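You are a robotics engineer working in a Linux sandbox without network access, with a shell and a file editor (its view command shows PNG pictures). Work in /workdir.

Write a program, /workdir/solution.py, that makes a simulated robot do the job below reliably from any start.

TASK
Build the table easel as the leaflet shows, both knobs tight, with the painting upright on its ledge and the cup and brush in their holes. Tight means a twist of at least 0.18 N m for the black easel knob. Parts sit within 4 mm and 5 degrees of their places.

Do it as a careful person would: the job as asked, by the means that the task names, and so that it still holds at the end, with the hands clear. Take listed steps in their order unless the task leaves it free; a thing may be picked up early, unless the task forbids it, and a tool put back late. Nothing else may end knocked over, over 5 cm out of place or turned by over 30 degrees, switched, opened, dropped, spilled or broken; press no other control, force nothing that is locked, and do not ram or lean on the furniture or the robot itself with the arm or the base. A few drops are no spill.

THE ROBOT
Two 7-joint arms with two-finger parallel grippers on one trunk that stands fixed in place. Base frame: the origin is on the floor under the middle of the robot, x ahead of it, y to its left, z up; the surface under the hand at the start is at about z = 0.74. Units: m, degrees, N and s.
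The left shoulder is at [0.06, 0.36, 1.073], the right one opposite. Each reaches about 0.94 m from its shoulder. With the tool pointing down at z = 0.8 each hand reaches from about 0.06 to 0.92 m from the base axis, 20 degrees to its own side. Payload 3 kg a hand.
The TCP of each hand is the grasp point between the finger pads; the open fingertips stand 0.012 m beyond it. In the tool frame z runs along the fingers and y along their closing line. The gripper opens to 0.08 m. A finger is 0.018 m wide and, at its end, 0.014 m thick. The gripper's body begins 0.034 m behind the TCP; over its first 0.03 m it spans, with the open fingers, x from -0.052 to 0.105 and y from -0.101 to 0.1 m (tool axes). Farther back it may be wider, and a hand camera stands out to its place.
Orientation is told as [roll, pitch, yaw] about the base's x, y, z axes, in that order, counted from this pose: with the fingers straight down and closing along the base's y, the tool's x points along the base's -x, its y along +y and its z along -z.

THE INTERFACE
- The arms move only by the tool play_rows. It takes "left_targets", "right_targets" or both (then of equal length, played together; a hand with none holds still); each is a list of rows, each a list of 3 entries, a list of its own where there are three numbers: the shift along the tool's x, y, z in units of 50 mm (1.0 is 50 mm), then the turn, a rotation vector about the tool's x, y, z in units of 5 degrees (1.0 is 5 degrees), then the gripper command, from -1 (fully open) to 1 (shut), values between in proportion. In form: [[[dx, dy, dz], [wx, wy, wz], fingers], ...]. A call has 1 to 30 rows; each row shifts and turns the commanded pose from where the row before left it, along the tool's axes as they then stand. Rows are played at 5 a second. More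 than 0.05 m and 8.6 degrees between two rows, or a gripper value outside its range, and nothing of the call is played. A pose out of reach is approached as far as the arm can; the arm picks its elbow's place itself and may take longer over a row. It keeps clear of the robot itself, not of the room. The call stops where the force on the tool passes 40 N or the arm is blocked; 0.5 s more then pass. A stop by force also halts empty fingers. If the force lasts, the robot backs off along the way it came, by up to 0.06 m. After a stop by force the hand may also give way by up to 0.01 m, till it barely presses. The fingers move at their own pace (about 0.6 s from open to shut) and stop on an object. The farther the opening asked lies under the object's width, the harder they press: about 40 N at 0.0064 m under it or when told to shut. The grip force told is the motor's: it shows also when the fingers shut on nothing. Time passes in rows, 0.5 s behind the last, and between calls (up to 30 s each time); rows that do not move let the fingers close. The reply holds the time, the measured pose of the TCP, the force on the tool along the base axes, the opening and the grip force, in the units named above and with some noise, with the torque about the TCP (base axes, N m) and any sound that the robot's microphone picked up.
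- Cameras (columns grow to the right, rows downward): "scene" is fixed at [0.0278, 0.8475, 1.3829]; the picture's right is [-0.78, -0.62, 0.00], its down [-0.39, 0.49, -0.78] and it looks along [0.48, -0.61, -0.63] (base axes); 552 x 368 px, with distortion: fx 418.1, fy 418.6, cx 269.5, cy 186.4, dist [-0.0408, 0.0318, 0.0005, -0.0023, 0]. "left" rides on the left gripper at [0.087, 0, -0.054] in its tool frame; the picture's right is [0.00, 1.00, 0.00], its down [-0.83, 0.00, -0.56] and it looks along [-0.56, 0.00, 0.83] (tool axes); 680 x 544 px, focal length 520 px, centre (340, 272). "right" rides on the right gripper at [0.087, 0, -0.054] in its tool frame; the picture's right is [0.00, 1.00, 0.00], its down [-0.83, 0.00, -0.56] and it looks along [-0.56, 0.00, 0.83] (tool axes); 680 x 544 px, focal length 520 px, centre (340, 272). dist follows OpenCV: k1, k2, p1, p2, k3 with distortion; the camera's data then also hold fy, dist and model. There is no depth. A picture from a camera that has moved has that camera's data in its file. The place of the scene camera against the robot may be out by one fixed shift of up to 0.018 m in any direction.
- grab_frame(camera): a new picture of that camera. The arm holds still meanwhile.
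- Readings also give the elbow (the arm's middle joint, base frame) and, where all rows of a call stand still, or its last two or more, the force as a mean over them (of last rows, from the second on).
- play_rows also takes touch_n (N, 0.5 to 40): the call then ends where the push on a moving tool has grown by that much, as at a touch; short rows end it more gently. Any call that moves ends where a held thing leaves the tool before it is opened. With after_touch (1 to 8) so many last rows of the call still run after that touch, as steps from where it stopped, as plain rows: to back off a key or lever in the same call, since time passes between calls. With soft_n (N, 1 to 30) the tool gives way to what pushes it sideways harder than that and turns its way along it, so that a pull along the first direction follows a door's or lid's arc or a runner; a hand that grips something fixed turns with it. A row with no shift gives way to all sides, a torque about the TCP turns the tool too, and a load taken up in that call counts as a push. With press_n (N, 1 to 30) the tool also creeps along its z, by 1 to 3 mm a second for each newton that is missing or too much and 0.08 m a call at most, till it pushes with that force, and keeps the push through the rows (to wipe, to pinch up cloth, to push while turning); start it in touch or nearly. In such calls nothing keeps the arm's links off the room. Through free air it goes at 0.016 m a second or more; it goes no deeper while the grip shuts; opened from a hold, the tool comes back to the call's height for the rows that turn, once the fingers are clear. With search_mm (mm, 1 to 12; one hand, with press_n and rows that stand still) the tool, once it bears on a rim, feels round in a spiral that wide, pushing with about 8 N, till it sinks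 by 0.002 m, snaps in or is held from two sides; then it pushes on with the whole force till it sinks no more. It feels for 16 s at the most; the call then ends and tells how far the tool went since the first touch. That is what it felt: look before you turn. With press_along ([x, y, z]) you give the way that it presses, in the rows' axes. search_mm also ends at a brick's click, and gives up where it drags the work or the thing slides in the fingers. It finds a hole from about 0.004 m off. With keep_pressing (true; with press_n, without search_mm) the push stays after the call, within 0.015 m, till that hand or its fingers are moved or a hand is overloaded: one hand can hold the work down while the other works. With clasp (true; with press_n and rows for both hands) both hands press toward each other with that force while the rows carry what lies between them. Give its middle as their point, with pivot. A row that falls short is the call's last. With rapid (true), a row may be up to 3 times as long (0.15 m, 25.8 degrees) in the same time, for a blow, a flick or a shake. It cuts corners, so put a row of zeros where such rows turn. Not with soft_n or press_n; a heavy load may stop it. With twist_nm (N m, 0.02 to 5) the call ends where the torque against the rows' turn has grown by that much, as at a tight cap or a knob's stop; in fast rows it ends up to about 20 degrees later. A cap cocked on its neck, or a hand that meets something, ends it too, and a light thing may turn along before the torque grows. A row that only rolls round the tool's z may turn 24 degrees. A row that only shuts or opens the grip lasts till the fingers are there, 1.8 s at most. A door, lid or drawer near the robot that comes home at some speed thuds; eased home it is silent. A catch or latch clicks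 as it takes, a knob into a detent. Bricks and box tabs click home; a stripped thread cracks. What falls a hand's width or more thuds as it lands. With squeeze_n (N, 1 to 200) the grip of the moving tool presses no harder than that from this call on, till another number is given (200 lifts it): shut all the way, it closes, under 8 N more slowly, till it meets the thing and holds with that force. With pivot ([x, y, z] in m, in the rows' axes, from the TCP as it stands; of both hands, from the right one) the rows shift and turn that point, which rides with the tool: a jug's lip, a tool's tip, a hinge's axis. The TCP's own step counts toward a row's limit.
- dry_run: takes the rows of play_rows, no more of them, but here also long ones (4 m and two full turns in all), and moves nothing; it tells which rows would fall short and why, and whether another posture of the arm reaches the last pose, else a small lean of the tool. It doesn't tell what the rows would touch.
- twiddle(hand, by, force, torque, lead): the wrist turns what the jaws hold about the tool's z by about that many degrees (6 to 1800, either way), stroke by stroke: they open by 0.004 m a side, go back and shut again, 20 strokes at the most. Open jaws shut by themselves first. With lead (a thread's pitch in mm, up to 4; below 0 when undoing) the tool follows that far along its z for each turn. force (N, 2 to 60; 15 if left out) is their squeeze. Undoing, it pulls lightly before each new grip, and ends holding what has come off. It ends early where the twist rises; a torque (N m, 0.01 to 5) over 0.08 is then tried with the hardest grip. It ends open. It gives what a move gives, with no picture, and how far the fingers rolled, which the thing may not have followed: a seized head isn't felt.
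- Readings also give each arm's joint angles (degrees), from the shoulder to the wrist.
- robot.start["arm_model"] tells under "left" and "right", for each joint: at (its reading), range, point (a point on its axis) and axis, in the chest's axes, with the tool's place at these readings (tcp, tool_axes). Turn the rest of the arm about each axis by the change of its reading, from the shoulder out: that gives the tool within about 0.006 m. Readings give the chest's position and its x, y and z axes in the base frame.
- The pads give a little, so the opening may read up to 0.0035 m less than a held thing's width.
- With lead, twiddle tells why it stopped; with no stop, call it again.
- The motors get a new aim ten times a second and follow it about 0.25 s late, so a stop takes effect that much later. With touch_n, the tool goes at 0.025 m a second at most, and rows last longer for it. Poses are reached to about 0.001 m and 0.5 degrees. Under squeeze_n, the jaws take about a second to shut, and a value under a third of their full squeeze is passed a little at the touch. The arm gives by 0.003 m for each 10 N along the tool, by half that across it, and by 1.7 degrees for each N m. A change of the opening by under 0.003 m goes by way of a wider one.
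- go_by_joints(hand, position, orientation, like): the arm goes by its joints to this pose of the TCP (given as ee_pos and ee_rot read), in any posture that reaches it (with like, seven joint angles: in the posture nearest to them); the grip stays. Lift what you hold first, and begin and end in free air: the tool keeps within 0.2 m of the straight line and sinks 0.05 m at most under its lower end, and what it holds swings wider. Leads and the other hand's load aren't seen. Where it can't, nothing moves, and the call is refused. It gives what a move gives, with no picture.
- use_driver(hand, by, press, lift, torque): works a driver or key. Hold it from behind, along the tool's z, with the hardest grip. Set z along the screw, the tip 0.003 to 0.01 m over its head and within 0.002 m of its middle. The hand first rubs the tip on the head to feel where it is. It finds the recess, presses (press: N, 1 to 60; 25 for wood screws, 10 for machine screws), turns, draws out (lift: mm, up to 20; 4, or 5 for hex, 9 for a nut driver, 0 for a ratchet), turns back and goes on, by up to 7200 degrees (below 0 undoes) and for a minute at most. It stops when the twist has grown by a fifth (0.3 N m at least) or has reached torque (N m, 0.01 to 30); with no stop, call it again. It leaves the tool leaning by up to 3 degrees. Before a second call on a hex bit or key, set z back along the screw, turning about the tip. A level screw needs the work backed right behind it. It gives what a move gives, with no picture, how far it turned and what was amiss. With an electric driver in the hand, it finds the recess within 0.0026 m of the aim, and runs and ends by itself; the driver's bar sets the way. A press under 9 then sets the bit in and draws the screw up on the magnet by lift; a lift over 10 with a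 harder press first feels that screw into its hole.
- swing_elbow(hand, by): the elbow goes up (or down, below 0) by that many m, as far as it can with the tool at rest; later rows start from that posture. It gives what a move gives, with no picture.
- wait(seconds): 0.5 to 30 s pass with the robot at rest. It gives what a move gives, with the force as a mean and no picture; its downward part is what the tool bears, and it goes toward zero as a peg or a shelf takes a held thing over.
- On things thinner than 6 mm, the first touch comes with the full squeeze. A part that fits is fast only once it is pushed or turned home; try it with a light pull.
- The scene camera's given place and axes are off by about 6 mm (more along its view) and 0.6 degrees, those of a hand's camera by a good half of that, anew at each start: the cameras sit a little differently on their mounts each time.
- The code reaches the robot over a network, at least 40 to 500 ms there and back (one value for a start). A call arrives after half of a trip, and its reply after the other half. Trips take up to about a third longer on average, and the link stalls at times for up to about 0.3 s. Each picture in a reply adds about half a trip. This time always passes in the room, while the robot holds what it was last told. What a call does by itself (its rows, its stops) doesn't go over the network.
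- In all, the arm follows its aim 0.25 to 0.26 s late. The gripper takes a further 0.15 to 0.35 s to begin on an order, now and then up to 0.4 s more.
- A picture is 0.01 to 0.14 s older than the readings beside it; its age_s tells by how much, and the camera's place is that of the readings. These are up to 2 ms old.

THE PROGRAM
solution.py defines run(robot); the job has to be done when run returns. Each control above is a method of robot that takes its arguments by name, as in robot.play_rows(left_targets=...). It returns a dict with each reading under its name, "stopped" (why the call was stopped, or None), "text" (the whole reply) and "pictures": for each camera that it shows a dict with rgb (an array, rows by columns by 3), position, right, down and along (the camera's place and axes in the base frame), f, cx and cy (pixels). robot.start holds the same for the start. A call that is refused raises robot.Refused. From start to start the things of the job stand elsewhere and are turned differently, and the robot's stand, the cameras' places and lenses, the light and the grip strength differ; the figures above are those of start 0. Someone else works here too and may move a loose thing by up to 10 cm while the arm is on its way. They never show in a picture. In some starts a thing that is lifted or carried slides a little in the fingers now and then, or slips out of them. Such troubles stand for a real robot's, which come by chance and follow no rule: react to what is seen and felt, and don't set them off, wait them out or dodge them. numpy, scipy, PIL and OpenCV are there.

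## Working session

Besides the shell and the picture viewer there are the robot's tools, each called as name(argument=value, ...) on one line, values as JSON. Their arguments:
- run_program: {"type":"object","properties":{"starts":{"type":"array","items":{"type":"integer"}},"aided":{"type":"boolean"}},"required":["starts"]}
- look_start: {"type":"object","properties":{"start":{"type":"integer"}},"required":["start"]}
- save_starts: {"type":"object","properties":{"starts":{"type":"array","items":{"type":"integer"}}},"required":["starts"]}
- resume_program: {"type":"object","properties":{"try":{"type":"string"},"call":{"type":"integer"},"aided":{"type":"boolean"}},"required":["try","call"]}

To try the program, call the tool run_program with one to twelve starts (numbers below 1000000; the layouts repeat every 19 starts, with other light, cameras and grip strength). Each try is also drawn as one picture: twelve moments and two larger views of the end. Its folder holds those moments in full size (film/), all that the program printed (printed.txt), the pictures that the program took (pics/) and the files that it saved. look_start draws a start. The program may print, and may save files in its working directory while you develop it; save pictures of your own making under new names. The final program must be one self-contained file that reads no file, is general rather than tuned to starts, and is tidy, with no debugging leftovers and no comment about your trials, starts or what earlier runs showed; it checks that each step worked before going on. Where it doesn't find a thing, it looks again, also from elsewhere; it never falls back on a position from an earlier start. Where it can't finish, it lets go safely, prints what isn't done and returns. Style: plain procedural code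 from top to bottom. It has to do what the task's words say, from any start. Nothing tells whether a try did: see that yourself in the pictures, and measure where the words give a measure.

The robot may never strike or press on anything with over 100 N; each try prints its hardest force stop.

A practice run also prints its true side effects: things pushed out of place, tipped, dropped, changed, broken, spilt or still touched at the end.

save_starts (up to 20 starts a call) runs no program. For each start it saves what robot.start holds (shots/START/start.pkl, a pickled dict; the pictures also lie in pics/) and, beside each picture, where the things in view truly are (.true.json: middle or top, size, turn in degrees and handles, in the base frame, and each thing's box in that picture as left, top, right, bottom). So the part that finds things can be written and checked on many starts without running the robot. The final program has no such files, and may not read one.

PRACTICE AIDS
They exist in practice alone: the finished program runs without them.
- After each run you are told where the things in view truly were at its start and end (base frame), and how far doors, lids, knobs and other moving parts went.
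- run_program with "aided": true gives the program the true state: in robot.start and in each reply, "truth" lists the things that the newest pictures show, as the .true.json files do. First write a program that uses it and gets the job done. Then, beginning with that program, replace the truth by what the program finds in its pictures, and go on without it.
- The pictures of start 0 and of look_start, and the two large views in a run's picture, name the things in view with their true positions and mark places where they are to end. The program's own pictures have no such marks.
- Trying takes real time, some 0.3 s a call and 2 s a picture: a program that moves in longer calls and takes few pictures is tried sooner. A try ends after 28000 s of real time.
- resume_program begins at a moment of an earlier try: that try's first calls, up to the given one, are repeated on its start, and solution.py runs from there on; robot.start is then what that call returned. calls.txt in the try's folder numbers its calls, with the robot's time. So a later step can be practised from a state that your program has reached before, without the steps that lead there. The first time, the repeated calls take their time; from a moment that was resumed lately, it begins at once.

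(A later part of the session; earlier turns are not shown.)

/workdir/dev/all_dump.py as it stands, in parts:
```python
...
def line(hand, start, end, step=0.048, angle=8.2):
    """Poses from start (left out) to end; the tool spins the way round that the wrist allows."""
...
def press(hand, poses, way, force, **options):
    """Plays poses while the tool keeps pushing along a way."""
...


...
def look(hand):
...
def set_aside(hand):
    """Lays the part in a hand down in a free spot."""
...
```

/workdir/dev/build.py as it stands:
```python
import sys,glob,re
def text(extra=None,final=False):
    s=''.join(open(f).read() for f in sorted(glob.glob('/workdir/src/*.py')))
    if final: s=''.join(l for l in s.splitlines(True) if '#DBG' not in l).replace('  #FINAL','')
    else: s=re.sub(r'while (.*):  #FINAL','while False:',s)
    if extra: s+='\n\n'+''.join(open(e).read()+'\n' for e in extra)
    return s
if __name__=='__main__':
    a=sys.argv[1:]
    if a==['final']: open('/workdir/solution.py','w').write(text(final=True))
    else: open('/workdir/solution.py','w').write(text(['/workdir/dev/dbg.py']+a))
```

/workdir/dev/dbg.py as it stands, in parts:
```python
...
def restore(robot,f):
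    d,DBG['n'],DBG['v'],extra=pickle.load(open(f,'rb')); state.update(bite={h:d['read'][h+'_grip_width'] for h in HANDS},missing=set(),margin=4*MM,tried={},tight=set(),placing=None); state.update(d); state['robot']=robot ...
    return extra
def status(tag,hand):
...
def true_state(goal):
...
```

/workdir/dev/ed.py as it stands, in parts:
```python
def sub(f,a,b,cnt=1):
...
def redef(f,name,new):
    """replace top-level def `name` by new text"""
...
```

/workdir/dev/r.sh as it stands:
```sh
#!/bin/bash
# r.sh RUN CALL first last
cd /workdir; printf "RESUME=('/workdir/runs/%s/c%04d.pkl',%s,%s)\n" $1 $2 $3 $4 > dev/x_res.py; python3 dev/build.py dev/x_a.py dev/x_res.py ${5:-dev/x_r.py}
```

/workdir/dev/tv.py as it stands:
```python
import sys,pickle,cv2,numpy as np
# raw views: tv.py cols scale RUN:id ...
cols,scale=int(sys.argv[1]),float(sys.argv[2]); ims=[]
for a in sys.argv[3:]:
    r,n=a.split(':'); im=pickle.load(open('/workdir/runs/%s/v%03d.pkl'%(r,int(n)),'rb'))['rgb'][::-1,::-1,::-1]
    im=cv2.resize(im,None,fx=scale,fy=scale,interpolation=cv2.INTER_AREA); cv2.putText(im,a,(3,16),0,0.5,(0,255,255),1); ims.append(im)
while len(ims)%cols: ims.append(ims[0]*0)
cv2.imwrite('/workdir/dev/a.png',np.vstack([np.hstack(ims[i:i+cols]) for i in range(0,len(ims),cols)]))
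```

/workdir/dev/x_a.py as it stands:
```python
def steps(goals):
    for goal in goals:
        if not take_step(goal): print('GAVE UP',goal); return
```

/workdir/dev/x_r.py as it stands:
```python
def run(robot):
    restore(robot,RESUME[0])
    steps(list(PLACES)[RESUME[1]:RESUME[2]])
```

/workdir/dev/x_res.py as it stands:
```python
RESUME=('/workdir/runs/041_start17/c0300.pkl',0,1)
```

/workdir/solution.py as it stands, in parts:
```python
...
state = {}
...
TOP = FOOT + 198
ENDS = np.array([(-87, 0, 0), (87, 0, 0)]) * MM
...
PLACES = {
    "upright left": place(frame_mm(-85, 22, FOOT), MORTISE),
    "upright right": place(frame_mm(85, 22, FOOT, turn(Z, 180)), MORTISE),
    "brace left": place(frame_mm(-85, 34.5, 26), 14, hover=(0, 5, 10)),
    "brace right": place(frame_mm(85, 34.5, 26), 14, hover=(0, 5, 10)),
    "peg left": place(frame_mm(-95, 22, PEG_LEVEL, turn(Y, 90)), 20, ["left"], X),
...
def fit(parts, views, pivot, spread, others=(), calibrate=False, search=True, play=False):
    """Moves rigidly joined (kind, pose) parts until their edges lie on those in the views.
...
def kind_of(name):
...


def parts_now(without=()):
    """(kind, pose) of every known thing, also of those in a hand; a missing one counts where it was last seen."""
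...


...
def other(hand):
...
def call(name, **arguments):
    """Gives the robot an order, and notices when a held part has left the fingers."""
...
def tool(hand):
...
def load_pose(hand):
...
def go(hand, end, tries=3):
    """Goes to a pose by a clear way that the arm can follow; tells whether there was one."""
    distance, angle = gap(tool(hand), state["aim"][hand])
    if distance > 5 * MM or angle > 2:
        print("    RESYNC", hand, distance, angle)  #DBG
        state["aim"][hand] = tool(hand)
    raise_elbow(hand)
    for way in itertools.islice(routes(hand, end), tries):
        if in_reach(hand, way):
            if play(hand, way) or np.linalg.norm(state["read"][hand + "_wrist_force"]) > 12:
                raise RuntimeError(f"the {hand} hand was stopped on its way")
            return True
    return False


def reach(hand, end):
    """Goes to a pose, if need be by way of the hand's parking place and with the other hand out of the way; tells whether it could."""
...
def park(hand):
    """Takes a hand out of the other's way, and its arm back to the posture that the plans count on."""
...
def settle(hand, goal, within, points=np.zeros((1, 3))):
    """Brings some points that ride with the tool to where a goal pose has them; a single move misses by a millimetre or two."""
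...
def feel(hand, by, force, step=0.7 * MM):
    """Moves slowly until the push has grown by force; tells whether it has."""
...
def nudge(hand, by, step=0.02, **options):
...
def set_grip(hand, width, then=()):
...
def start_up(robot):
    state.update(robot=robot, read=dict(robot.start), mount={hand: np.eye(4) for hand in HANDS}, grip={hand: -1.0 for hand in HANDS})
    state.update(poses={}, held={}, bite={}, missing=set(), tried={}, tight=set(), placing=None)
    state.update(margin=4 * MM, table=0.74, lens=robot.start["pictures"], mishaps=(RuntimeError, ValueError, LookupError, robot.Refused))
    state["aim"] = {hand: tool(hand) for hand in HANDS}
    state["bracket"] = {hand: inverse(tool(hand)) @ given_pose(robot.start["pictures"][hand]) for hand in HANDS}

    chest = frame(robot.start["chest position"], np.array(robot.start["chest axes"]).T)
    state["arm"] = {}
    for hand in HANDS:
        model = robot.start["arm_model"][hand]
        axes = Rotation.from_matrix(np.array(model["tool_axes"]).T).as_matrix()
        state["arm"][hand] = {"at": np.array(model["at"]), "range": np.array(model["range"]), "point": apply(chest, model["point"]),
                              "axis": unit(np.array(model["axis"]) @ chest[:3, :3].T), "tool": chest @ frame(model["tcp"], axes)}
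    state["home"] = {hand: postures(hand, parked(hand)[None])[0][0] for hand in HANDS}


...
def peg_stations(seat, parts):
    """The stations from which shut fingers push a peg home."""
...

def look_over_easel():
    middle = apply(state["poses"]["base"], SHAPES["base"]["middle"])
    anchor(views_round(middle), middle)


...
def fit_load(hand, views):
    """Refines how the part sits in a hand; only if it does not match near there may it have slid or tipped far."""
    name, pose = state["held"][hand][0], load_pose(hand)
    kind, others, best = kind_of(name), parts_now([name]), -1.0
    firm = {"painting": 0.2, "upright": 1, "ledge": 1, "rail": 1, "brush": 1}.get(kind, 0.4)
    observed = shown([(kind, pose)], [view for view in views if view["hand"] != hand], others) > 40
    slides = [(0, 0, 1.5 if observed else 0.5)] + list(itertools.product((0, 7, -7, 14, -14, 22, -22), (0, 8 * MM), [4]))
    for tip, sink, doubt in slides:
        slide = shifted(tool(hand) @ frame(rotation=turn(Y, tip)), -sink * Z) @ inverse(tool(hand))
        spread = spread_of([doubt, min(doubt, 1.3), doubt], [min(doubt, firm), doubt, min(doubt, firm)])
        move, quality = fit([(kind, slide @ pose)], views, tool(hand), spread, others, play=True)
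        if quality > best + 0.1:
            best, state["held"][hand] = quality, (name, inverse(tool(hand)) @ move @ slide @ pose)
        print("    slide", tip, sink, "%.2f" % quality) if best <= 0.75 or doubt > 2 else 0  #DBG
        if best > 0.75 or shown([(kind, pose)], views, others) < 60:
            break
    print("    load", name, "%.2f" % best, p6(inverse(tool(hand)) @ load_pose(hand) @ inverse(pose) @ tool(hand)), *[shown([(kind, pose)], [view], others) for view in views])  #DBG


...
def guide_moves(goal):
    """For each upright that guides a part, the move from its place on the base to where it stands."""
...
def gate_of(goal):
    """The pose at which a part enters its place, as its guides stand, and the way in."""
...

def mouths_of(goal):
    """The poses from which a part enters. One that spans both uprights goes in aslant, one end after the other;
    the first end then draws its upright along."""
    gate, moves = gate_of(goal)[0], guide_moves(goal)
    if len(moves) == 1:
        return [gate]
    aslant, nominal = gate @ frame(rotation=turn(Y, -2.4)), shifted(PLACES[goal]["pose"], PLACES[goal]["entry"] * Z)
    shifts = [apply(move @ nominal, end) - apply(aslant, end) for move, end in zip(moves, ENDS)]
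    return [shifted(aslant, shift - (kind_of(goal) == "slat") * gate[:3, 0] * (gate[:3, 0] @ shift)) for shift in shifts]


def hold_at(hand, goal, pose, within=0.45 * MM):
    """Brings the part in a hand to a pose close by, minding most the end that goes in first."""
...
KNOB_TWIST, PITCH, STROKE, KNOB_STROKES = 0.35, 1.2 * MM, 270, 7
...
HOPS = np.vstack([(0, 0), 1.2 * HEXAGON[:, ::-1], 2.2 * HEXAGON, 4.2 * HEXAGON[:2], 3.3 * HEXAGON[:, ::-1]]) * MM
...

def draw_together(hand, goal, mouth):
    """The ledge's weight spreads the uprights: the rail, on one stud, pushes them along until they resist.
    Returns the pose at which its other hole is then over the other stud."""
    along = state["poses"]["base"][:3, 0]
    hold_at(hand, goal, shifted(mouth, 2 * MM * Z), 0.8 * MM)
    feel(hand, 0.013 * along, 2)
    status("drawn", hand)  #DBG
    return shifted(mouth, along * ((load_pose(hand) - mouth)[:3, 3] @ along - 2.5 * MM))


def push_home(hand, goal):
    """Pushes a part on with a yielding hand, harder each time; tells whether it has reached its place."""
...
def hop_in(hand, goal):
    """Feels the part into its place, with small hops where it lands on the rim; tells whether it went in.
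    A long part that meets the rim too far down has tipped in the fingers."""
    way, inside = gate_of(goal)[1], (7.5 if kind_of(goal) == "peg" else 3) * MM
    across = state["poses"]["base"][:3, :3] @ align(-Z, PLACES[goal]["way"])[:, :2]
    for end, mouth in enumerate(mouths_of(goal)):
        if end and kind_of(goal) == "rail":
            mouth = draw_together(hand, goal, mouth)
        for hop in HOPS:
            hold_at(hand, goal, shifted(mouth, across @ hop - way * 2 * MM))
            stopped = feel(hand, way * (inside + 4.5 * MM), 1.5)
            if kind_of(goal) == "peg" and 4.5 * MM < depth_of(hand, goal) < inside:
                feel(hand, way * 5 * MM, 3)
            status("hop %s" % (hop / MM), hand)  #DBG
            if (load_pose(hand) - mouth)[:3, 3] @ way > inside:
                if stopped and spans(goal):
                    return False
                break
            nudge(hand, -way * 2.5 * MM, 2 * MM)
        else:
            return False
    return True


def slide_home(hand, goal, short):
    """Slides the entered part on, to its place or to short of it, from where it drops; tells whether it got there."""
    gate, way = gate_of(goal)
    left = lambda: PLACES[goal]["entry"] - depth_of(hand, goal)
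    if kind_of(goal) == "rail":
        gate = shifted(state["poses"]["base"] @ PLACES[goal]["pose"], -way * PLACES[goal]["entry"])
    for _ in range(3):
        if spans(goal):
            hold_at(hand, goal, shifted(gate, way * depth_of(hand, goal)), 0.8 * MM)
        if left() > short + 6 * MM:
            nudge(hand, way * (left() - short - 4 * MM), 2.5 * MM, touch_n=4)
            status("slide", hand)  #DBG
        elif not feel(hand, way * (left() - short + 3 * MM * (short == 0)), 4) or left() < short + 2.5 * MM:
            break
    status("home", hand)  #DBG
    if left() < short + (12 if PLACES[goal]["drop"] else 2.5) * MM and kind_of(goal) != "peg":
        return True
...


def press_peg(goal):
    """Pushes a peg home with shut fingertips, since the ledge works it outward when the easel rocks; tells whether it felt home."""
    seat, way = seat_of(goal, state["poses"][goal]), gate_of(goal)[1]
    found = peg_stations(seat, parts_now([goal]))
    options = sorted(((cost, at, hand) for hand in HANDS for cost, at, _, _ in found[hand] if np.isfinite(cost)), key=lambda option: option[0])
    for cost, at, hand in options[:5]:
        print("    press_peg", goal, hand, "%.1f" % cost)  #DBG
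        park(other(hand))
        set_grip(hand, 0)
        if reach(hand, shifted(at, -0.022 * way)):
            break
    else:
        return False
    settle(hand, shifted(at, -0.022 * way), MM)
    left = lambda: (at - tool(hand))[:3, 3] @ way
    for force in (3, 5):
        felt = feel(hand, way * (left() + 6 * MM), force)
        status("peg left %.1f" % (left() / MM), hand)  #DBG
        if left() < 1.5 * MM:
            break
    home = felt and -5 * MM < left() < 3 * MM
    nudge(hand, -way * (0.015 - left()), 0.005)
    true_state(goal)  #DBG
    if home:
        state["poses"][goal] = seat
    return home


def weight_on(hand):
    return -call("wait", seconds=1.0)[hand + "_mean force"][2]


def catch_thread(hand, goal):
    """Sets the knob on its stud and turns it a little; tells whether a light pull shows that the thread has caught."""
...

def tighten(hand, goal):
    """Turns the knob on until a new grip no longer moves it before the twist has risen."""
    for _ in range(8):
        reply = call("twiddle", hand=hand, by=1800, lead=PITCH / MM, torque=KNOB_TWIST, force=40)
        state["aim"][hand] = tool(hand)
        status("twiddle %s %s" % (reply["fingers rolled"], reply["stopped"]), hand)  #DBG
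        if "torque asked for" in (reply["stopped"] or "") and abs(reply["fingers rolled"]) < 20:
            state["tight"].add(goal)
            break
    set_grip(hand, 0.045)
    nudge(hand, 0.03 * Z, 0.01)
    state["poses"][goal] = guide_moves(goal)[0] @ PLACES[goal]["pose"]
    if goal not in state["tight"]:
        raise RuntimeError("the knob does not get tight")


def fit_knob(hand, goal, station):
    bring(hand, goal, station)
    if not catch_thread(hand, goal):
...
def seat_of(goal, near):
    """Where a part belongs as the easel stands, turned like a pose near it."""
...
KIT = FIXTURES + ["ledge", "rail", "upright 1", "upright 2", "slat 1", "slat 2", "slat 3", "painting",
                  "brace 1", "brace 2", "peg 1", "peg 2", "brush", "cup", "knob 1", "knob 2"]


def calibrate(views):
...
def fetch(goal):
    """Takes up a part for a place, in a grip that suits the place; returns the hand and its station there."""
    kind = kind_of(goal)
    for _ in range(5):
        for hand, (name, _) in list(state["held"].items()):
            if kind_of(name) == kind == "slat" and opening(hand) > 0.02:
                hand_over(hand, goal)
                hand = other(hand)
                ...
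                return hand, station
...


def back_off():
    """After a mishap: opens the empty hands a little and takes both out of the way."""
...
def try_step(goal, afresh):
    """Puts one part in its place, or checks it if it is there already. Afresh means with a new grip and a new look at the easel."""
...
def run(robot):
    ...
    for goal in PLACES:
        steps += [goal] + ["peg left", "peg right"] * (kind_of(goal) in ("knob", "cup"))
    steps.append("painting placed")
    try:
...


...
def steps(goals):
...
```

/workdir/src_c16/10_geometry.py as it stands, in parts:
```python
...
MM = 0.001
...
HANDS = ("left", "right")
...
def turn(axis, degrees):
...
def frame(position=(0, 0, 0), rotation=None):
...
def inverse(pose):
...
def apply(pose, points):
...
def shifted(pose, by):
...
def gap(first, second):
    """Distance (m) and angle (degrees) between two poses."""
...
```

```bash
cd /workdir/dev && cat > /tmp/e.py <<'E'
import sys; sys.path.insert(0,'/workdir/dev')
from ed import *
redef('80','mouths_of','''
def leading_way(goal):
    """Whether the end of a long part that goes in last is the right one (1) or the left (-1); for the rail it is where the uprights lean."""
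    studs = [apply(inverse(state["poses"]["base"]) @ move, TOP * MM * Z)[0] for move in guide_moves(goal)]
    return -1 if kind_of(goal) == "rail" and sum(studs) < 0 else 1


def mouths_of(goal):
    """The poses from which a part enters. One that spans both uprights goes in aslant, one end after the other;
    the first end then draws its upright along."""
    gate, moves, side = gate_of(goal)[0], guide_moves(goal), leading_way(goal)
    if len(moves) == 1:
        return [gate]
    aslant, nominal = gate @ frame(rotation=turn(Y, -2.4 * side)), shifted(PLACES[goal]["pose"], PLACES[goal]["entry"] * Z)
    shifts = [apply(move @ nominal, end) - apply(aslant, end) for move, end in zip(moves, ENDS)][::side]
    return [shifted(aslant, shift - (kind_of(goal) == "slat") * gate[:3, 0] * (gate[:3, 0] @ shift)) for shift in shifts]
''')
redef('80','draw_together','''
def draw_together(hand, goal, mouth):
    """The ledge's weight spreads the uprights: the rail, on one stud, pushes them along until they resist.
    Returns the pose at which its other hole is then over the other stud, and whether they resisted too soon."""
    along = leading_way(goal) * state["poses"]["base"][:3, 0]
    hold_at(hand, goal, shifted(mouth, 2 * MM * Z), 0.8 * MM)
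    feel(hand, 0.013 * along, 2)
    status("drawn", hand)  #DBG
    travelled = [(load_pose(hand) - pose)[:3, 3] @ along for pose in (mouth, state["poses"]["base"] @ PLACES[goal]["pose"])]
    return shifted(mouth, along * (travelled[0] - 2.5 * MM)), travelled[1] < 8.5 * MM
''')
sub('80','''    A long part that meets the rim too far down has tipped in the fingers."""''','''    A long part that meets the rim too far down has tipped in the fingers. Uprights that will not draw together
    are wedged apart by the top slat, which has left its groove."""''')
sub('80','''        if end and kind_of(goal) == "rail":
            mouth = draw_together(hand, goal, mouth)
        for hop in HOPS:
''','''        drawing = end and kind_of(goal) == "rail"
        mouth, stiff = draw_together(hand, goal, mouth) if drawing else (mouth, False)
        for hop in HOPS[:9] if drawing else HOPS:
''')
sub('80','''        else:
            return False
    return True
''','''        else:
            if stiff or drawing and state["attempt"] > 2:
                state["poses"]["slat high astray"], state["wedged"] = state["poses"].pop("slat high"), True
            return False
    return True
''')
redef('80','press_peg','''
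def press_peg(goal):
    """Pushes a peg home with shut fingertips, since the ledge works it outward when the easel rocks; tells whether it felt home.
    The push rises a little, as a peg that stands out droops."""
    seat, way = seat_of(goal, state["poses"][goal]), gate_of(goal)[1] + 0.2 * Z
    found = peg_stations(seat, parts_now([goal]))
    options = sorted(((cost, at, hand) for hand in HANDS for cost, at, _, _ in found[hand] if np.isfinite(cost)), key=lambda option: option[0])
    for cost, at, hand in options[:5]:
        print("    press_peg", goal, hand, "%.1f" % cost)  #DBG
        park(other(hand))
        set_grip(hand, 0)
        if reach(hand, shifted(at, -0.022 * way)):
            break
    else:
        return False
    settle(hand, shifted(at, -0.022 * way), MM)
    left = 0.022
    for force in (3, 5, 8, 8, 8):
        felt = feel(hand, way * (left + 6 * MM), force)
        before, left = left, (at - tool(hand))[:3, 3] @ gate_of(goal)[1]
        status("peg left %.1f" % (left / MM), hand)  #DBG
        if left < 1.5 * MM or force == 8 and left > before - MM:
            break
    nudge(hand, -way * max(0.015 - left, 0.005), 0.005)
    true_state(goal)  #DBG
    out = left > (3 if state["attempt"] < 3 else 4.5) * MM
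    if felt and out and "ledge placed" in state["poses"]:
        raise RuntimeError("the peg does not go home")
    home = felt and not out and left > -5 * MM
    if home:
        state["poses"][goal] = seat
    return home
''')
redef('80','tighten','''
def tighten(hand, goal):
    """Turns the knob on until the twist rises at once with a new grip, or has risen to its mark four times."""
    rises = 0
    for _ in range(8):
        reply = call("twiddle", hand=hand, by=1800, lead=PITCH / MM, torque=KNOB_TWIST, force=40)
        state["aim"][hand] = tool(hand)
        status("twiddle %s %s" % (reply["fingers rolled"], reply["stopped"]), hand)  #DBG
        rises = rises + 1 if "torque asked for" in (reply["stopped"] or "") else 0
        if rises == 4 or rises and abs(reply["fingers rolled"]) < 20:
            state["tight"].add(goal)
            break
    set_grip(hand, 0.045)
    nudge(hand, 0.03 * Z, 0.01)
    state["poses"][goal] = guide_moves(goal)[0] @ PLACES[goal]["pose"]
    if goal not in state["tight"]:
        raise RuntimeError("the knob does not get tight")
''')
sub('70','''        move, quality = fit([(kind, slide @ pose)], views, tool(hand), spread, others, play=True)
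        if quality > best + 0.1:
            best, state["held"][hand] = quality, (name, inverse(tool(hand)) @ move @ slide @ pose)
''','''        for _ in range(3):
            move, quality = fit([(kind, slide @ pose)], views, tool(hand), spread, others, play=True)
            slide = move @ slide
            if gap(move, np.eye(4))[1] < 5:
                break
        if quality > best + 0.1:
            best, state["held"][hand] = quality, (name, inverse(tool(hand)) @ slide @ pose)
''')
sub('90','''    kind = kind_of(goal)
    for hand in list(state["held"]) if afresh''','''    kind = kind_of(goal)
    if kind == "rail" and state["wedged"]:
        try_step("slat high", True)
        state["wedged"], afresh = False, False
    for hand in list(state["held"]) if afresh''')
sub('90','''        look_over_easel()
    if goal == "base" or''','''        look_over_easel()
    for peg in PEGS if afresh and kind in ("slat", "rail", "knob") else ():
        press_peg(peg)
    if goal == "base" or''')
sub('90','''["peg left", "peg right"] * (kind_of(goal) in ("knob", "cup"))''','''PEGS * (kind_of(goal) in ("rail", "knob", "cup"))''')
sub('90','''"knob 1", "knob 2"]
''','''"knob 1", "knob 2"]
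PEGS = ["peg left", "peg right"]
''')
sub('40','tight=set(), placing=None)','tight=set(), placing=None, wedged=False)')
sub('/workdir/dev/dbg.py','tight=set(),placing=None)','tight=set(),placing=None,wedged=False)')
E
python3 /tmp/e.py && cd /workdir && grep -n "def gap" -A4 src/10_geometry.py && cat > dev/x_u.py <<'E'
def run(robot):
    restore(robot,RESUME[0])
    try:
        steps(["rail placed","peg left","peg right"])
    finally:
        back_off()
E
dev/r.sh 053_start64 1433 0 0 dev/x_u.py && python3 -c "import ast;ast.parse(open('/workdir/solution.py').read())" && awk '/call 1213 /{f=1} /call 1433 /{f=0} f' runs/053_start64/dev.txt | tail -8 | cut -c1-150
```

```text
53:def gap(first, second):
54-    """Distance (m) and angle (degrees) between two poses."""
55-    return np.linalg.norm(first[:3, 3] - second[:3, 3]), np.degrees(np.linalg.norm(turn_between(first, second)))
56-
57-
    anchor 178 0.80 0.90 [-0.22 -0.16  0.  ] [-0.11 -0.25  0.1   0.28  0.04  0.12]
    anchor 179 0.80 1.00 [-0.22 -0.16  0.  ] [ 0.3   1.2  -0.29 -0.07 -0.19 -0.12]
    refit upright left 0.97 [-0.64  0.07  0.    0.19 -1.24 -0.13]
    refit upright right 0.98 [ 0.74  0.48 -0.   -0.04 -1.11 -0.37]
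    load rail 0.94 [ 1.12  0.04  0.11  0.23 -0.27 -0.41] 217 213 162 68
    ERR rail placed [-3.2 -1.1 -0.2] [-2.6 -0.7 -0.5] [-1.  -0.1 -0.6]
    levelled [ -0.65  21.41 224.88   0.03  -0.05  -0.17] F [0.11 0.09 0.1 ] T [-0.01  0.    0.01] w27.2 
rail placed: the rail does not go in
```

```bash
cd /workdir && cat > dev/x_u.py <<'E'
def run(robot):
    restore(robot,RESUME[0])
    try:
        for hand in list(state["held"]): set_aside(hand)
        steps(["peg left","peg right","rail placed","peg left","peg right"])
    finally:
        back_off()
E
dev/r.sh 053_start64 1433 0 0 dev/x_u.py; tail -3 runs/053_start64/calls.txt; sed -n 1430,1436p runs/053_start64/calls.txt; ls runs | tail -3
```

```text
2346 3203.0 s dry_run
2347 3210.4 s play_rows
2348 3212.4 s play_rows
1430 2149.4 s play_rows
1431 2150.2 s play_rows
1432 2150.9 s play_rows
1433 2152.2 s play_rows
1434 2152.3 s dry_run
1435 2153.3 s play_rows
1436 2153.4 s grab_frame
053_start95
053_start96
053_start98
```

resume_program(try="053_start64", call=1433, aided=true)

```text
start 64: the program ran to its end; ended at 2739 s after 344 calls; force stops 0; side effects: none; picture: runs/054_start64/film.png
truly, at the start (base frame, m): easel base middle [0.656, 0.13, 0.753], turned -85.0 degrees; easel upright middle [0.546, 0.548, 0.762], turned 11.0 degrees; easel brace middle [0.605, -0.23, 0.77], turned -90.0 degrees; red ledge peg middle [0.524, -0.074, 0.753], turned 0.0 degrees; easel upright middle [0.548, 0.496, 0.762], turned 11.0 degrees; easel brace middle [0.605, -0.275, 0.77], turned -90.0 degrees; red ledge peg middle [0.524, -0.156, 0.753], turned -180.0 degrees; easel ledge middle [0.583, 0.423, 0.769], turned 8.0 degrees; easel slat middle [0.58, -0.115, 0.765], turned -90.0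 degrees; easel slat middle [0.625, -0.115, 0.765], turned -90.0 degrees; easel slat middle [0.67, -0.115, 0.765], turned -90.0 degrees; easel top rail middle [0.551, 0.328, 0.758], turned 2.0 degrees; flower painting middle [0.72, -0.115, 0.821], turned -90.0 degrees; teal dipper middle [0.869, -0.158, 0.757], turned -45.0 degrees; purple brush middle [0.71, -0.26, 0.823], turned -90.0 degrees; black easel knob middle [0.717, -0.21, 0.753], turned 165.0 degrees
truly, at the end (base frame, m): easel base middle [0.603, 0.103, 0.753], turned -89.0 degrees; easel upright middle [0.623, 0.189, 0.854], turned -89.0 degrees; easel brace middle [0.658, 0.19, 0.776], turned -89.0 degrees; red ledge peg middle [0.628, 0.005, 0.801], turned -172.0 degrees; easel upright middle [0.627, 0.016, 0.855], turned 91.0 degrees; easel brace middle [0.662, 0.02, 0.776], turned -89.0 degrees; easel ledge middle [0.613, 0.103, 0.823], turned -89.0 degrees; easel slat middle [0.625, 0.104, 0.84], turned -89.0 degrees; easel slat middle [0.625, 0.104, 0.879], turned -89.0 degrees; easel slat middle [0.624, 0.105, 0.918], turned 90.0 degrees; easel top rail middle [0.462, -0.237, 0.756], turned -60.0 degrees; flower painting middle [0.72, -0.116, 0.821], turned -90.0 degrees; purple brush middle [0.711, -0.261, 0.823], turned -90.0 degrees; black easel knob middle [0.717, -0.211, 0.753], turned 165.0 degrees; black easel knob middle [0.545, -0.285, 0.753], turned -170.0 degrees
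 [-1.79  0.37  0.9 ] T [ 0.    0.   -0.01] w0.0 STOP
    peg left 14.3  F [-2.17  0.88 -0.2 ] T [ 0.01 -0.02 -0.04] w0.0 STOP
    peg left 13.2  F [-0.67  0.83 -0.7 ] T [ 0.02 -0.    0.03] w0.0 STOP
    peg left 13.0  F [-2.4   0.09  0.1 ] T [-0.01  0.   -0.  ] w0.0 STOP
    TRUE peg left [-14.3   -0.14  -4.  ] yaw -51.0 tilt 103 base err [0.81 0.26 0.1 ]
rail placed: the peg does not go home
== call 1702 trouble t=2600 cpu=31 real=1863 rss=188
    anchor 205 0.69 0.71 [ 0.43  0.07 -0.33] [-0.18 -0.08 -1.19 -0.17  0.33  0.02]
    anchor 206 0.69 0.58 [ 0.43  0.07 -0.33] [-0.13  1.35  0.17  0.59 -0.05  0.11]
    anchor 207 0.69 0.74 [ 0.43  0.07 -0.33] [-0.87  0.86 -1.52  0.53  0.26  0.11]
    press_peg peg left left 0.4
    peg left 12.8  F [-1.5  -0.05 -0.2 ] T [ 0.01 -0.   -0.01] w0.0 STOP
    peg left 12.8  F [-1.9   0.06 -0.1 ] T [ 0.    0.01 -0.01] w0.0 STOP
    peg left 12.2  F [-2.99  0.49 -0.1 ] T [0.   0.03 0.02] w0.0 STOP
    TRUE peg left [-14.27   0.86  -4.  ] yaw -51.0 tilt 103 base err [ 0.76  0.7  -0.22]
rail placed: the peg does not go home
== call 1724 trouble t=2642 cpu=33 real=1892 rss=188
    anchor 208 0.69 0.74 [ 0.03 -0.09 -0.17] [-0.28  0.29 -1.32 -0.13  0.32  0.07]
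    anchor 209 0.69 0.59 [ 0.03 -0.09 -0.17] [ 0.07  0.95  0.62  0.56 -0.09  0.15]
    anchor 210 0.69 0.73 [ 0.03 -0.09 -0.17] [-0.92  1.29 -1.17  0.53  0.26  0.14]
    press_peg peg left left 0.4
    peg left 12.9  F [-1.49  0.24 -0.4 ] T [0.01 0.01 0.  ] w0.0 STOP
    peg left 12.7  F [-2.21 -0.24  0.6 ] T [ 0.01  0.02 -0.01] w0.0 STOP
    peg left 12.1  F [-3.21 -0.21 -0.8 ] T [0.   0.01 0.  ] w0.0 STOP
    TRUE peg left [-14.27   0.86  -4.  ] yaw -52.0 tilt 103 base err [ 0.85  0.72 -0.4 ]
rail placed: the peg does not go home
== call 1747 trouble t=2684 cpu=35 real=1921 rss=188
    anchor 211 0.69 0.74 [ 0.11 -0.14 -0.11] [-0.24  0.25 -0.84 -0.14  0.26  0.07]
    anchor 212 0.69 0.59 [ 0.11 -0.14 -0.11] [ 0.28  0.97  0.7   1.   -0.33  0.27]
    anchor 213 0.69 0.74 [ 0.11 -0.14 -0.11] [-0.76  0.99 -1.04  0.52  0.25  0.13]
    press_peg peg left left 0.4
    peg left 12.7  F [-0.87  1.32 -0.5 ] T [-0.02  0.02  0.01] w0.1 STOP
    peg left 12.7  F [-0.9  -0.18 -1.4 ] T [ 0.    0.02 -0.01] w0.1 STOP
    peg left 11.8  F [-3.58  0.79 -0.9 ] T [ 0.02 -0.   -0.01] w0.1 STOP
    TRUE peg left [-14.63  -0.07  -4.  ] yaw -48.0 tilt 104 base err [-0.02  0.86  0.49]
rail placed: the peg does not go home
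== call 1773 trouble t=2731 cpu=37 real=1946 rss=188
GAVE UP rail placed
```

```bash
cd /workdir; grep -v -E "anchor|view|swing" runs/054_start64/printed.txt | cut -c1-150 | head -70; cd dev;  python3 tv.py 3 0.7 054_start64:205 054_start64:206 054_start64:207
```

```text
    RESYNC left 0.005719295612665882 0.3675581877079926
    put_down rail [-1.92 -1.93  0.44 -0.13 -0.01 -0.21]
    press_peg peg left left 0.5
    peg left 13.6  F [-0.42  0.84  0.4 ] T [ 0.01 -0.02 -0.03] w0.0 STOP
    peg left 13.3  F [-2.61  0.05 -0.2 ] T [ 0.02 -0.   -0.01] w0.0 STOP
    peg left -0.5  F [-7.81  0.26 -2.01] T [-0.01  0.07 -0.01] w0.0 
    TRUE peg left [-14.44   0.71  -4.  ] yaw -53.0 tilt 103 base err [-12.04  -0.94   0.59]
    watch 0.43 181
    TRUE peg left [-14.44   0.71  -4.  ] yaw -53.0 tilt 103 base err [-2.28  1.84 -0.3 ]
    seat 11.5 mm 6.1 deg 0.75 0.47 [-1.23 -3.33 -1.06 -4.09  4.87 -0.12]
    RESYNC right 0.006652818951391956 0.22360677504514284
    TRUE peg left [-14.44   0.71  -4.  ] yaw -53.0 tilt 103 base err [-0.42 -1.2   0.03]
    seat 13.8 mm 10.3 deg 0.92 0.92 [-1.67 -2.66 -1.69 -4.28  9.34 -0.37]
    press_peg peg left left 0.5
    peg left 12.5  F [-1.6   0.04  0.1 ] T [-0.02  0.05  0.02] w0.0 STOP
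    peg left 12.4  F [-2.44 -0.39  0.9 ] T [-0.01  0.   -0.  ] w0.0 STOP
    peg left -1.6  F [-2.98  0.36 -2.7 ] T [0.02 0.07 0.01] w0.0 STOP
    TRUE peg left [-14.68   0.78  -4.  ] yaw -49.0 tilt 103 base err [-13.43  -1.3    1.03]
== call 1477 done peg left t=2254 cpu=12 real=1548 rss=177
    press_peg peg right left 0.8
    peg left 18.6  F [1.25 0.49 0.3 ] T [-0.01  0.01 -0.02] w0.0 STOP
    peg left 12.6  F [ 1.61 -1.05 -0.2 ] T [-0.02  0.    0.04] w0.0 STOP
    peg left 11.7  F [-0.96 -0.62 -0.1 ] T [-0.02 -0.01  0.04] w0.0 STOP
    TRUE peg right [-0.21  0.37  0.  ] yaw -89.0 tilt 91 base err [-12.44  -1.37   1.03]
peg right: the peg does not go home
== call 1488 trouble t=2272 cpu=13 real=1563 rss=177
    press_peg peg right left 0.6
    peg left 11.5  F [ 0.39 -0.13 -0.4 ] T [ 0.02  0.01 -0.03] w0.2 STOP
    peg left 11.3  F [ 1.68 -0.35  0.  ] T [ 0.01 -0.04  0.06] w0.2 STOP
    peg left 10.4  F [ 0.07 -0.31  0.8 ] T [-0.02  0.05  0.03] w0.2 STOP
    TRUE peg right [-0.21  0.37  0.  ] yaw -89.0 tilt 91 base err [-11.44  -1.44   1.03]
peg right: the peg does not go home
== call 1505 trouble t=2304 cpu=13 real=1582 rss=177
    press_peg peg right left 0.5
    peg left -0.6  F [ 1.43  0.4  -0.5 ] T [-0.01 -0.02  0.01] w0.0 STOP
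    TRUE peg right [-0.21  0.37  0.  ] yaw -89.0 tilt 91 base err [-1.28  1.16 -0.07]
== call 1527 done peg right t=2348 cpu=15 real=1607 rss=177
    look_at rail 0.94 [ 2.84  0.43 -0.68  0.32  0.6  -0.18]
  plan 0.0 rail left [-20.   0.  15. 180.   0. 180.]  drop 0
    last look 0.99 [ 0.47 -0.27 -0.29]
    pick rail width 27.6 [ 0.36  0.03 -0.55  0.02  0.   -0.06] dz 0.0 6.75 0.0
    ERR rail placed [ 0.4 -0.6  2.8] [-1.5  0.8 -0.5] [0.4 0.3 0.4]
    refit upright left 0.90 [-0.68  0.09  0.    0.23 -1.39 -0.13]
    refit upright right 0.95 [ 0.51  0.42 -0.01 -0.11 -0.68 -0.17]
    load rail 0.92 [-1.82 -0.76  2.02 -0.61  3.13 -0.09] 211 219 171 67
    ERR rail placed [ 1.8 -0.4 -0.7] [-1.8 -0.6 -0.5] [-0.1 -0.8  0.4]
    hop [0. 0.] [  1.62  21.07 220.34   0.11   2.6   -0.39] F [ 0.5  -0.04 -1.  ] T [-0.01 -0.01 -0.01] w27.6 
    drawn [ -6.21  21.63 221.24  -0.09   1.8    0.  ] F [ 0.56  0.76 -1.2 ] T [-0.03  0.   -0.  ] w27.6 STOP
    hop [0. 0.] [ -3.05  21.75 219.34   0.11   2.6    0.01] F [ 0.43  0.37 -1.3 ] T [ 0.    0.07 -0.01] w27.6 STOP
    hop [0.  1.2] [ -3.98  22.32 219.27   0.11   2.5    0.01] F [ 1.18 -0.38 -0.5 ] T [-0.02 -0.01 -0.01] w27.6 STOP
    hop [ 0.  -1.2] [ -2.37  20.   218.94   0.11   2.6    0.01] F [ 0.4  -0.03  0.9 ] T [ 0.01  0.09 -0.01] w27.6 STOP
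    hop [1.04 0.6 ] [ -2.56  22.52 219.17   0.11   2.5    0.01] F [ 1.3  -0.09 -0.1 ] T [ 0.    0.04 -0.02] w27.6 STOP
    hop [-1.04 -0.6 ] [ -4.48  20.95 219.17   0.11   2.5    0.01] F [1.03 0.43 1.  ] T [-0.   -0.01 -0.  ] w27.6 STOP
    hop [ 1.04 -0.6 ] [ -2.72  19.32 219.04   0.11   2.6    0.01] F [ 0.79 -1.56 -0.4 ] T [0.   0.03 0.07] w27.6 STOP
    hop [-1.04  0.6 ] [ -4.32  21.74 219.07   0.11   2.5    0.01] F [ 1.97 -0.54  1.4 ] T [ 0.01 -0.02 -0.01] w27.6 STOP
    hop [2.2 0. ] [ -1.22  20.67 219.67  -0.09   2.     0.  ] F [ 0.82 -1.16  0.  ] T [0.01 0.04 0.  ] w27.6 STOP
    hop [-2.2  0. ] [ -5.48  21.42 218.63   0.11   2.6    0.01] F [ 1.7  -0.02 -0.6 ] T [-0.01  0.11  0.  ] w27.6 STOP
    ERR rail placed [ 1.3 -0.9  0. ] [ 2.2 -0.9 -0.5] [ 2.9  0.  -0.6]
    refit upright left 0.93 [-0.76  0.03 -0.    0.22 -1.79  0.02]
    refit upright right 0.97 [ 0.27  0.31 -0.01 -0.25  0.25  0.06]
    load rail 0.91 [-2.72 -0.28 -0.29  0.07  0.62 -0.1 ] 214 221 167 72
    ERR rail placed [ 4.  -1.1 -0.5] [-0.5 -0.9 -0.5] [ 0.6 -0.3 -0.5]
    levelled [ -3.97  20.97 226.45  -0.27   0.12  -0.36] F [-0.51 -0.16 -0.  ] T [ 0.01 -0.01 -0.02] w27.6 
rail placed: the rail does not go in
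== call 1652 trouble t=2496 cpu=25 real=1774 rss=183
    put_down rail [ 3.   -0.25 -0.99 -0.04  0.15 -0.25]
    RESYNC left 0.005218815660492098 0.3229366024109773
    RESYNC left 0.006846879444488704 0.5685734443290348
    press_peg peg left left 0.4
    peg left 13.0  F [-1.74 -0.49  0.2 ] T [-0.03  0.02 -0.  ] w0.0 STOP
```

View /workdir/dev/a.png

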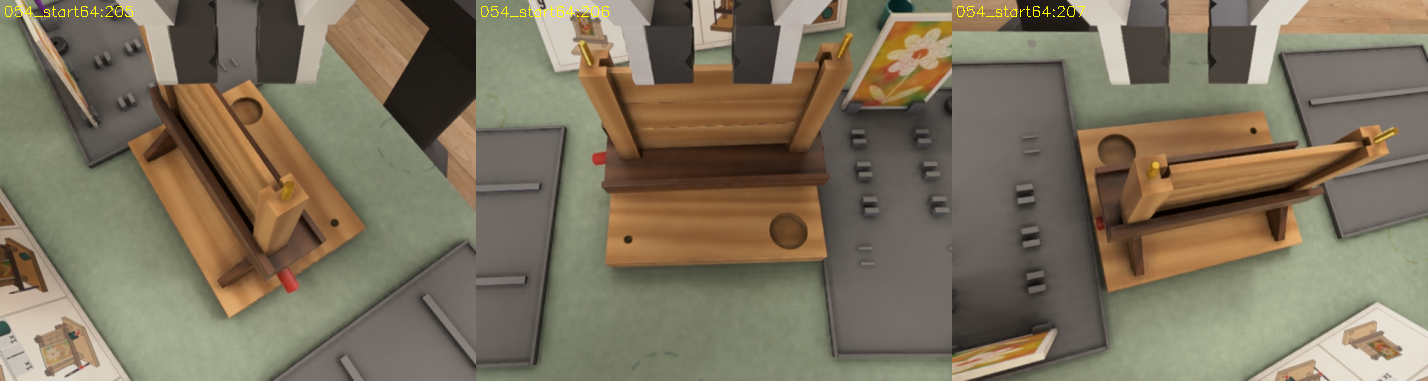

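```bash
cd /workdir/dev && cat > /tmp/e.py <<'E'
import sys; sys.path.insert(0,'/workdir/dev')
from ed import *
redef('80','press_peg','''
def press_peg(goal):
    """Pushes a peg home with shut fingertips, since the ledge works it outward when the easel rocks; tells whether it felt home.
    A peg that stands far out droops and jams, so the fingertips raise its head as they push."""
    seat, way = seat_of(goal, state["poses"][goal]), gate_of(goal)[1]
    found, rising = peg_stations(seat, parts_now([goal])), way + 0.2 * Z
    options = sorted(((cost, at, hand) for hand in HANDS for cost, at, _, _ in found[hand] if np.isfinite(cost)), key=lambda option: option[0])
    for cost, at, hand in options[:5]:
        print("    press_peg", goal, hand, "%.1f" % cost)  #DBG
        park(other(hand))
        set_grip(hand, 0)
        if reach(hand, shifted(at, -0.022 * rising)):
            break
    else:
        return False
    settle(hand, shifted(at, -0.022 * rising), MM)
    left = lambda: (at - tool(hand))[:3, 3] @ way
    for force in (3, 4.5, 4.5, 4.5):
        felt, out = feel(hand, rising * (left() + 6 * MM), force), left()
        status("peg left %.1f" % (out / MM), hand)  #DBG
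        if out < 1.5 * MM:
            break
        if force > 3 and out > 3 * MM:
            droop = min(40 * out ** 2 + 2 * MM, 10 * MM)
            nudge(hand, -2 * MM * way)
            settle(hand, shifted(at, -(out + 2 * MM) * way - droop * Z), MM)
            feel(hand, 6 * MM * way, 2)
            press(hand, line(hand, state["aim"][hand], shifted(state["aim"][hand], droop * Z), droop / 15), way, 4)
            status("peg raised %.1f %.1f" % (left() / MM, (at - tool(hand))[2, 3] / MM), hand)  #DBG
            nudge(hand, -2 * MM * way)
    nudge(hand, -way * max(0.015 - out, 0.005), 0.005)
    true_state(goal)  #DBG
    proud = out > (3 if state["attempt"] < 3 else 4.5) * MM
    if felt and proud and "ledge placed" in state["poses"]:
        raise RuntimeError("the peg does not go home")
    home = felt and not proud and out > -5 * MM
    if home:
        state["poses"][goal] = seat
    return home
''')
E
python3 /tmp/e.py && cd /workdir && cat > dev/x_u.py <<'E'
def run(robot):
    restore(robot,RESUME[0])
    try:
        for hand in list(state["held"]): set_aside(hand)
        for peg in PEGS*2:
            try: press_peg(peg)
            except RuntimeError as e: print(e)
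            look(state["worker"]); true_state(peg)
        look_over_easel()
        for peg in PEGS: true_state(peg)
        if state["poses"]: 
            state["poses"]["slat high astray"], state["wedged"] = state["poses"].pop("slat high"), True
            globals()["PEGS"]=[]
            steps(["rail placed"])
    finally:
        back_off()
E
dev/r.sh 053_start64 1433 0 0 dev/x_u.py
```

```text
(no output)
```

resume_program(try="053_start64", call=1433, aided=true)

```text
start 64: the program ran to its end; ended at 2523 s after 254 calls; force stops 0; side effects: none; picture: runs/055_start64/film.png
truly, at the start (base frame, m): easel base middle [0.656, 0.13, 0.753], turned -85.0 degrees; easel upright middle [0.546, 0.548, 0.762], turned 11.0 degrees; easel brace middle [0.605, -0.23, 0.77], turned -90.0 degrees; red ledge peg middle [0.524, -0.074, 0.753], turned 0.0 degrees; easel upright middle [0.548, 0.496, 0.762], turned 11.0 degrees; easel brace middle [0.605, -0.275, 0.77], turned -90.0 degrees; red ledge peg middle [0.524, -0.156, 0.753], turned -180.0 degrees; easel ledge middle [0.583, 0.423, 0.769], turned 8.0 degrees; easel slat middle [0.58, -0.115, 0.765], turned -90.0 degrees; easel slat middle [0.625, -0.115, 0.765], turned -90.0 degrees; easel slat middle [0.67, -0.115, 0.765], turned -90.0 degrees; easel top rail middle [0.551, 0.328, 0.758], turned 2.0 degrees; flower painting middle [0.72, -0.115, 0.821], turned -90.0 degrees; teal dipper middle [0.869, -0.158, 0.757], turned -45.0 degrees; purple brush middle [0.71, -0.26, 0.823], turned -90.0 degrees; black easel knob middle [0.717, -0.21, 0.753], turned 165.0 degrees
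truly, at the end (base frame, m): easel base middle [0.597, 0.134, 0.753], turned -85.0 degrees; easel upright middle [0.611, 0.221, 0.855], turned -85.0 degrees; easel upright middle [0.627, 0.052, 0.855], turned 96.0 degrees; easel brace middle [0.663, 0.055, 0.776], turned -85.0 degrees; red ledge peg middle [0.608, 0.246, 0.791], turned -105.0 degrees; easel ledge middle [0.607, 0.136, 0.823], turned -85.0 degrees; easel slat middle [0.619, 0.137, 0.84], turned -85.0 degrees; easel slat middle [0.619, 0.137, 0.879], turned -85.0 degrees; easel slat middle [0.619, 0.137, 0.918], turned 95.0 degrees; easel top rail middle [0.619, 0.138, 0.95], turned 96.0 degrees; flower painting middle [0.72, -0.115, 0.821], turned -90.0 degrees; teal dipper middle [0.869, -0.158, 0.757], turned -45.0 degrees; purple brush middle [0.71, -0.26, 0.823], turned -90.0 degrees; black easel knob middle [0.717, -0.21, 0.753], turned 165.0 degrees; black easel knob middle [0.544, -0.283, 0.753], turned -170.0 degrees
] T [ 0.01 -0.16 -0.02] w5.5 STOP
    view 198 118 doubt 1.11
    view 199 117 doubt 0.26
    anchor 198 0.71 0.71 [ 0.96 -0.99 -0.19] [-0.12  0.47 -0.8  -0.07 -0.12  0.12]
    anchor 199 0.71 0.71 [ 0.96 -0.99 -0.19] [ 0.53  1.42 -0.76 -0.37  0.15 -0.19]
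    TRUE slat high [-2.07  0.26 -1.5 ] yaw -179.0 tilt 2 base err [0.74 1.11 0.46]
    seat 2.1 mm 2.3 deg 0.89 0.88 [-0.38  1.24 -0.98  2.11 -0.84 -0.06]
    view 200 43 doubt 0.60
    view 201 42 doubt 0.19
    look_at rail 0.86 [ 2.63  0.86 -0.98 -0.8   0.46 -0.22]
  plan 0.0 rail left [-20.   0.  15. 180.   0. 180.]  drop 0
    swing 10 -> 3 [ 0.22 -0.06  1.41 -0.   -0.18 -0.  ]
    last look 0.98 [ 0.43 -0.31 -0.33]
    pick rail width 27.3 [-0.84 -0.11  0.39 -0.2  -0.16 -0.1 ] dz 0.0 6.0 0.0
    swing 24 -> 3 [ 0.88 -0.48  0.37 -0.1  -0.06 -0.1 ]
    ERR rail placed [-0.  -0.1 -0.7] [-1.8  0.6 -0.5] [1.9 0.5 0.4]
    view 204 15 doubt 1.81
    view 205 14 doubt 0.52
    view 206 13 doubt 0.46
    anchor 204 0.81 0.79 [-0.79  0.93  0.21] [ 1.13  1.18  0.26 -0.52  0.42 -0.38]
    anchor 205 0.81 0.76 [-0.79  0.93  0.21] [-1.22  0.61 -0.36 -0.25 -0.12  0.27]
    anchor 206 0.81 0.92 [-0.79  0.93  0.21] [ 0.13  1.07  0.36 -0.29  0.05  0.1 ]
    anchor 207 0.81 0.98 [-0.79  0.93  0.21] [ 0.12  0.01 -0.37 -0.09 -0.17 -0.18]
    refit upright left 0.95 [-0.77  0.24 -0.    0.26 -1.09 -0.05]
    refit upright right 0.96 [ 0.17  0.25 -0.01 -0.18 -0.13 -0.19]
    load rail 0.95 [-1.21 -0.6  -0.65 -0.63 -0.23 -0.09] 212 214 164 68
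    ERR rail placed [ 0.3 -0.5 -0.4] [-2.9 -0.4 -0.5] [0.3 0.1 0.4]
    RESYNC right 0.005674205650614664 0.23135719138882324
    hop [0. 0.] [ -0.17  21.69 220.99   0.24   2.11  -0.38] F [-0.55  0.56 -0.4 ] T [ 0.04  0.03 -0.01] w27.3 
    drawn [-10.35  20.51 222.15   0.04   2.51   0.12] F [ 2.01  0.   -1.  ] T [-0.02 -0.02  0.02] w27.3 STOP
    hop [0. 0.] [ -7.82  22.67 213.55   0.04   2.51   0.12] F [ 0.26 -0.43  0.1 ] T [ 0.02 -0.    0.05] w27.3 
    slide [  0.55  22.62 208.53  -0.16   0.01   0.02] F [ 0.34  0.37 -0.1 ] T [-0.02  0.02 -0.02] w27.3 
    home [ -0.53  22.06 204.4   -0.16   0.11   0.12] F [ 0.44 -0.65  0.8 ] T [-0.    0.09  0.03] w27.3 STOP
    view 208 114 doubt 0.77
    anchor 208 0.76 0.75 [ 2.31 -0.73 -0.4 ] [-1.45 -2.25 -3.27  0.24 -0.27 -0.14]
    TRUE rail placed [-2.07  0.26 -0.  ] yaw -179.0 tilt 0 base err [0.66 2.64 0.27]
    seat 3.9 mm 2.2 deg 0.97 0.97 [-1.63 -0.25 -0.77 -0.62 -1.52  1.11]
== call 1683 done rail placed t=2514 cpu=34 real=380 rss=209
```

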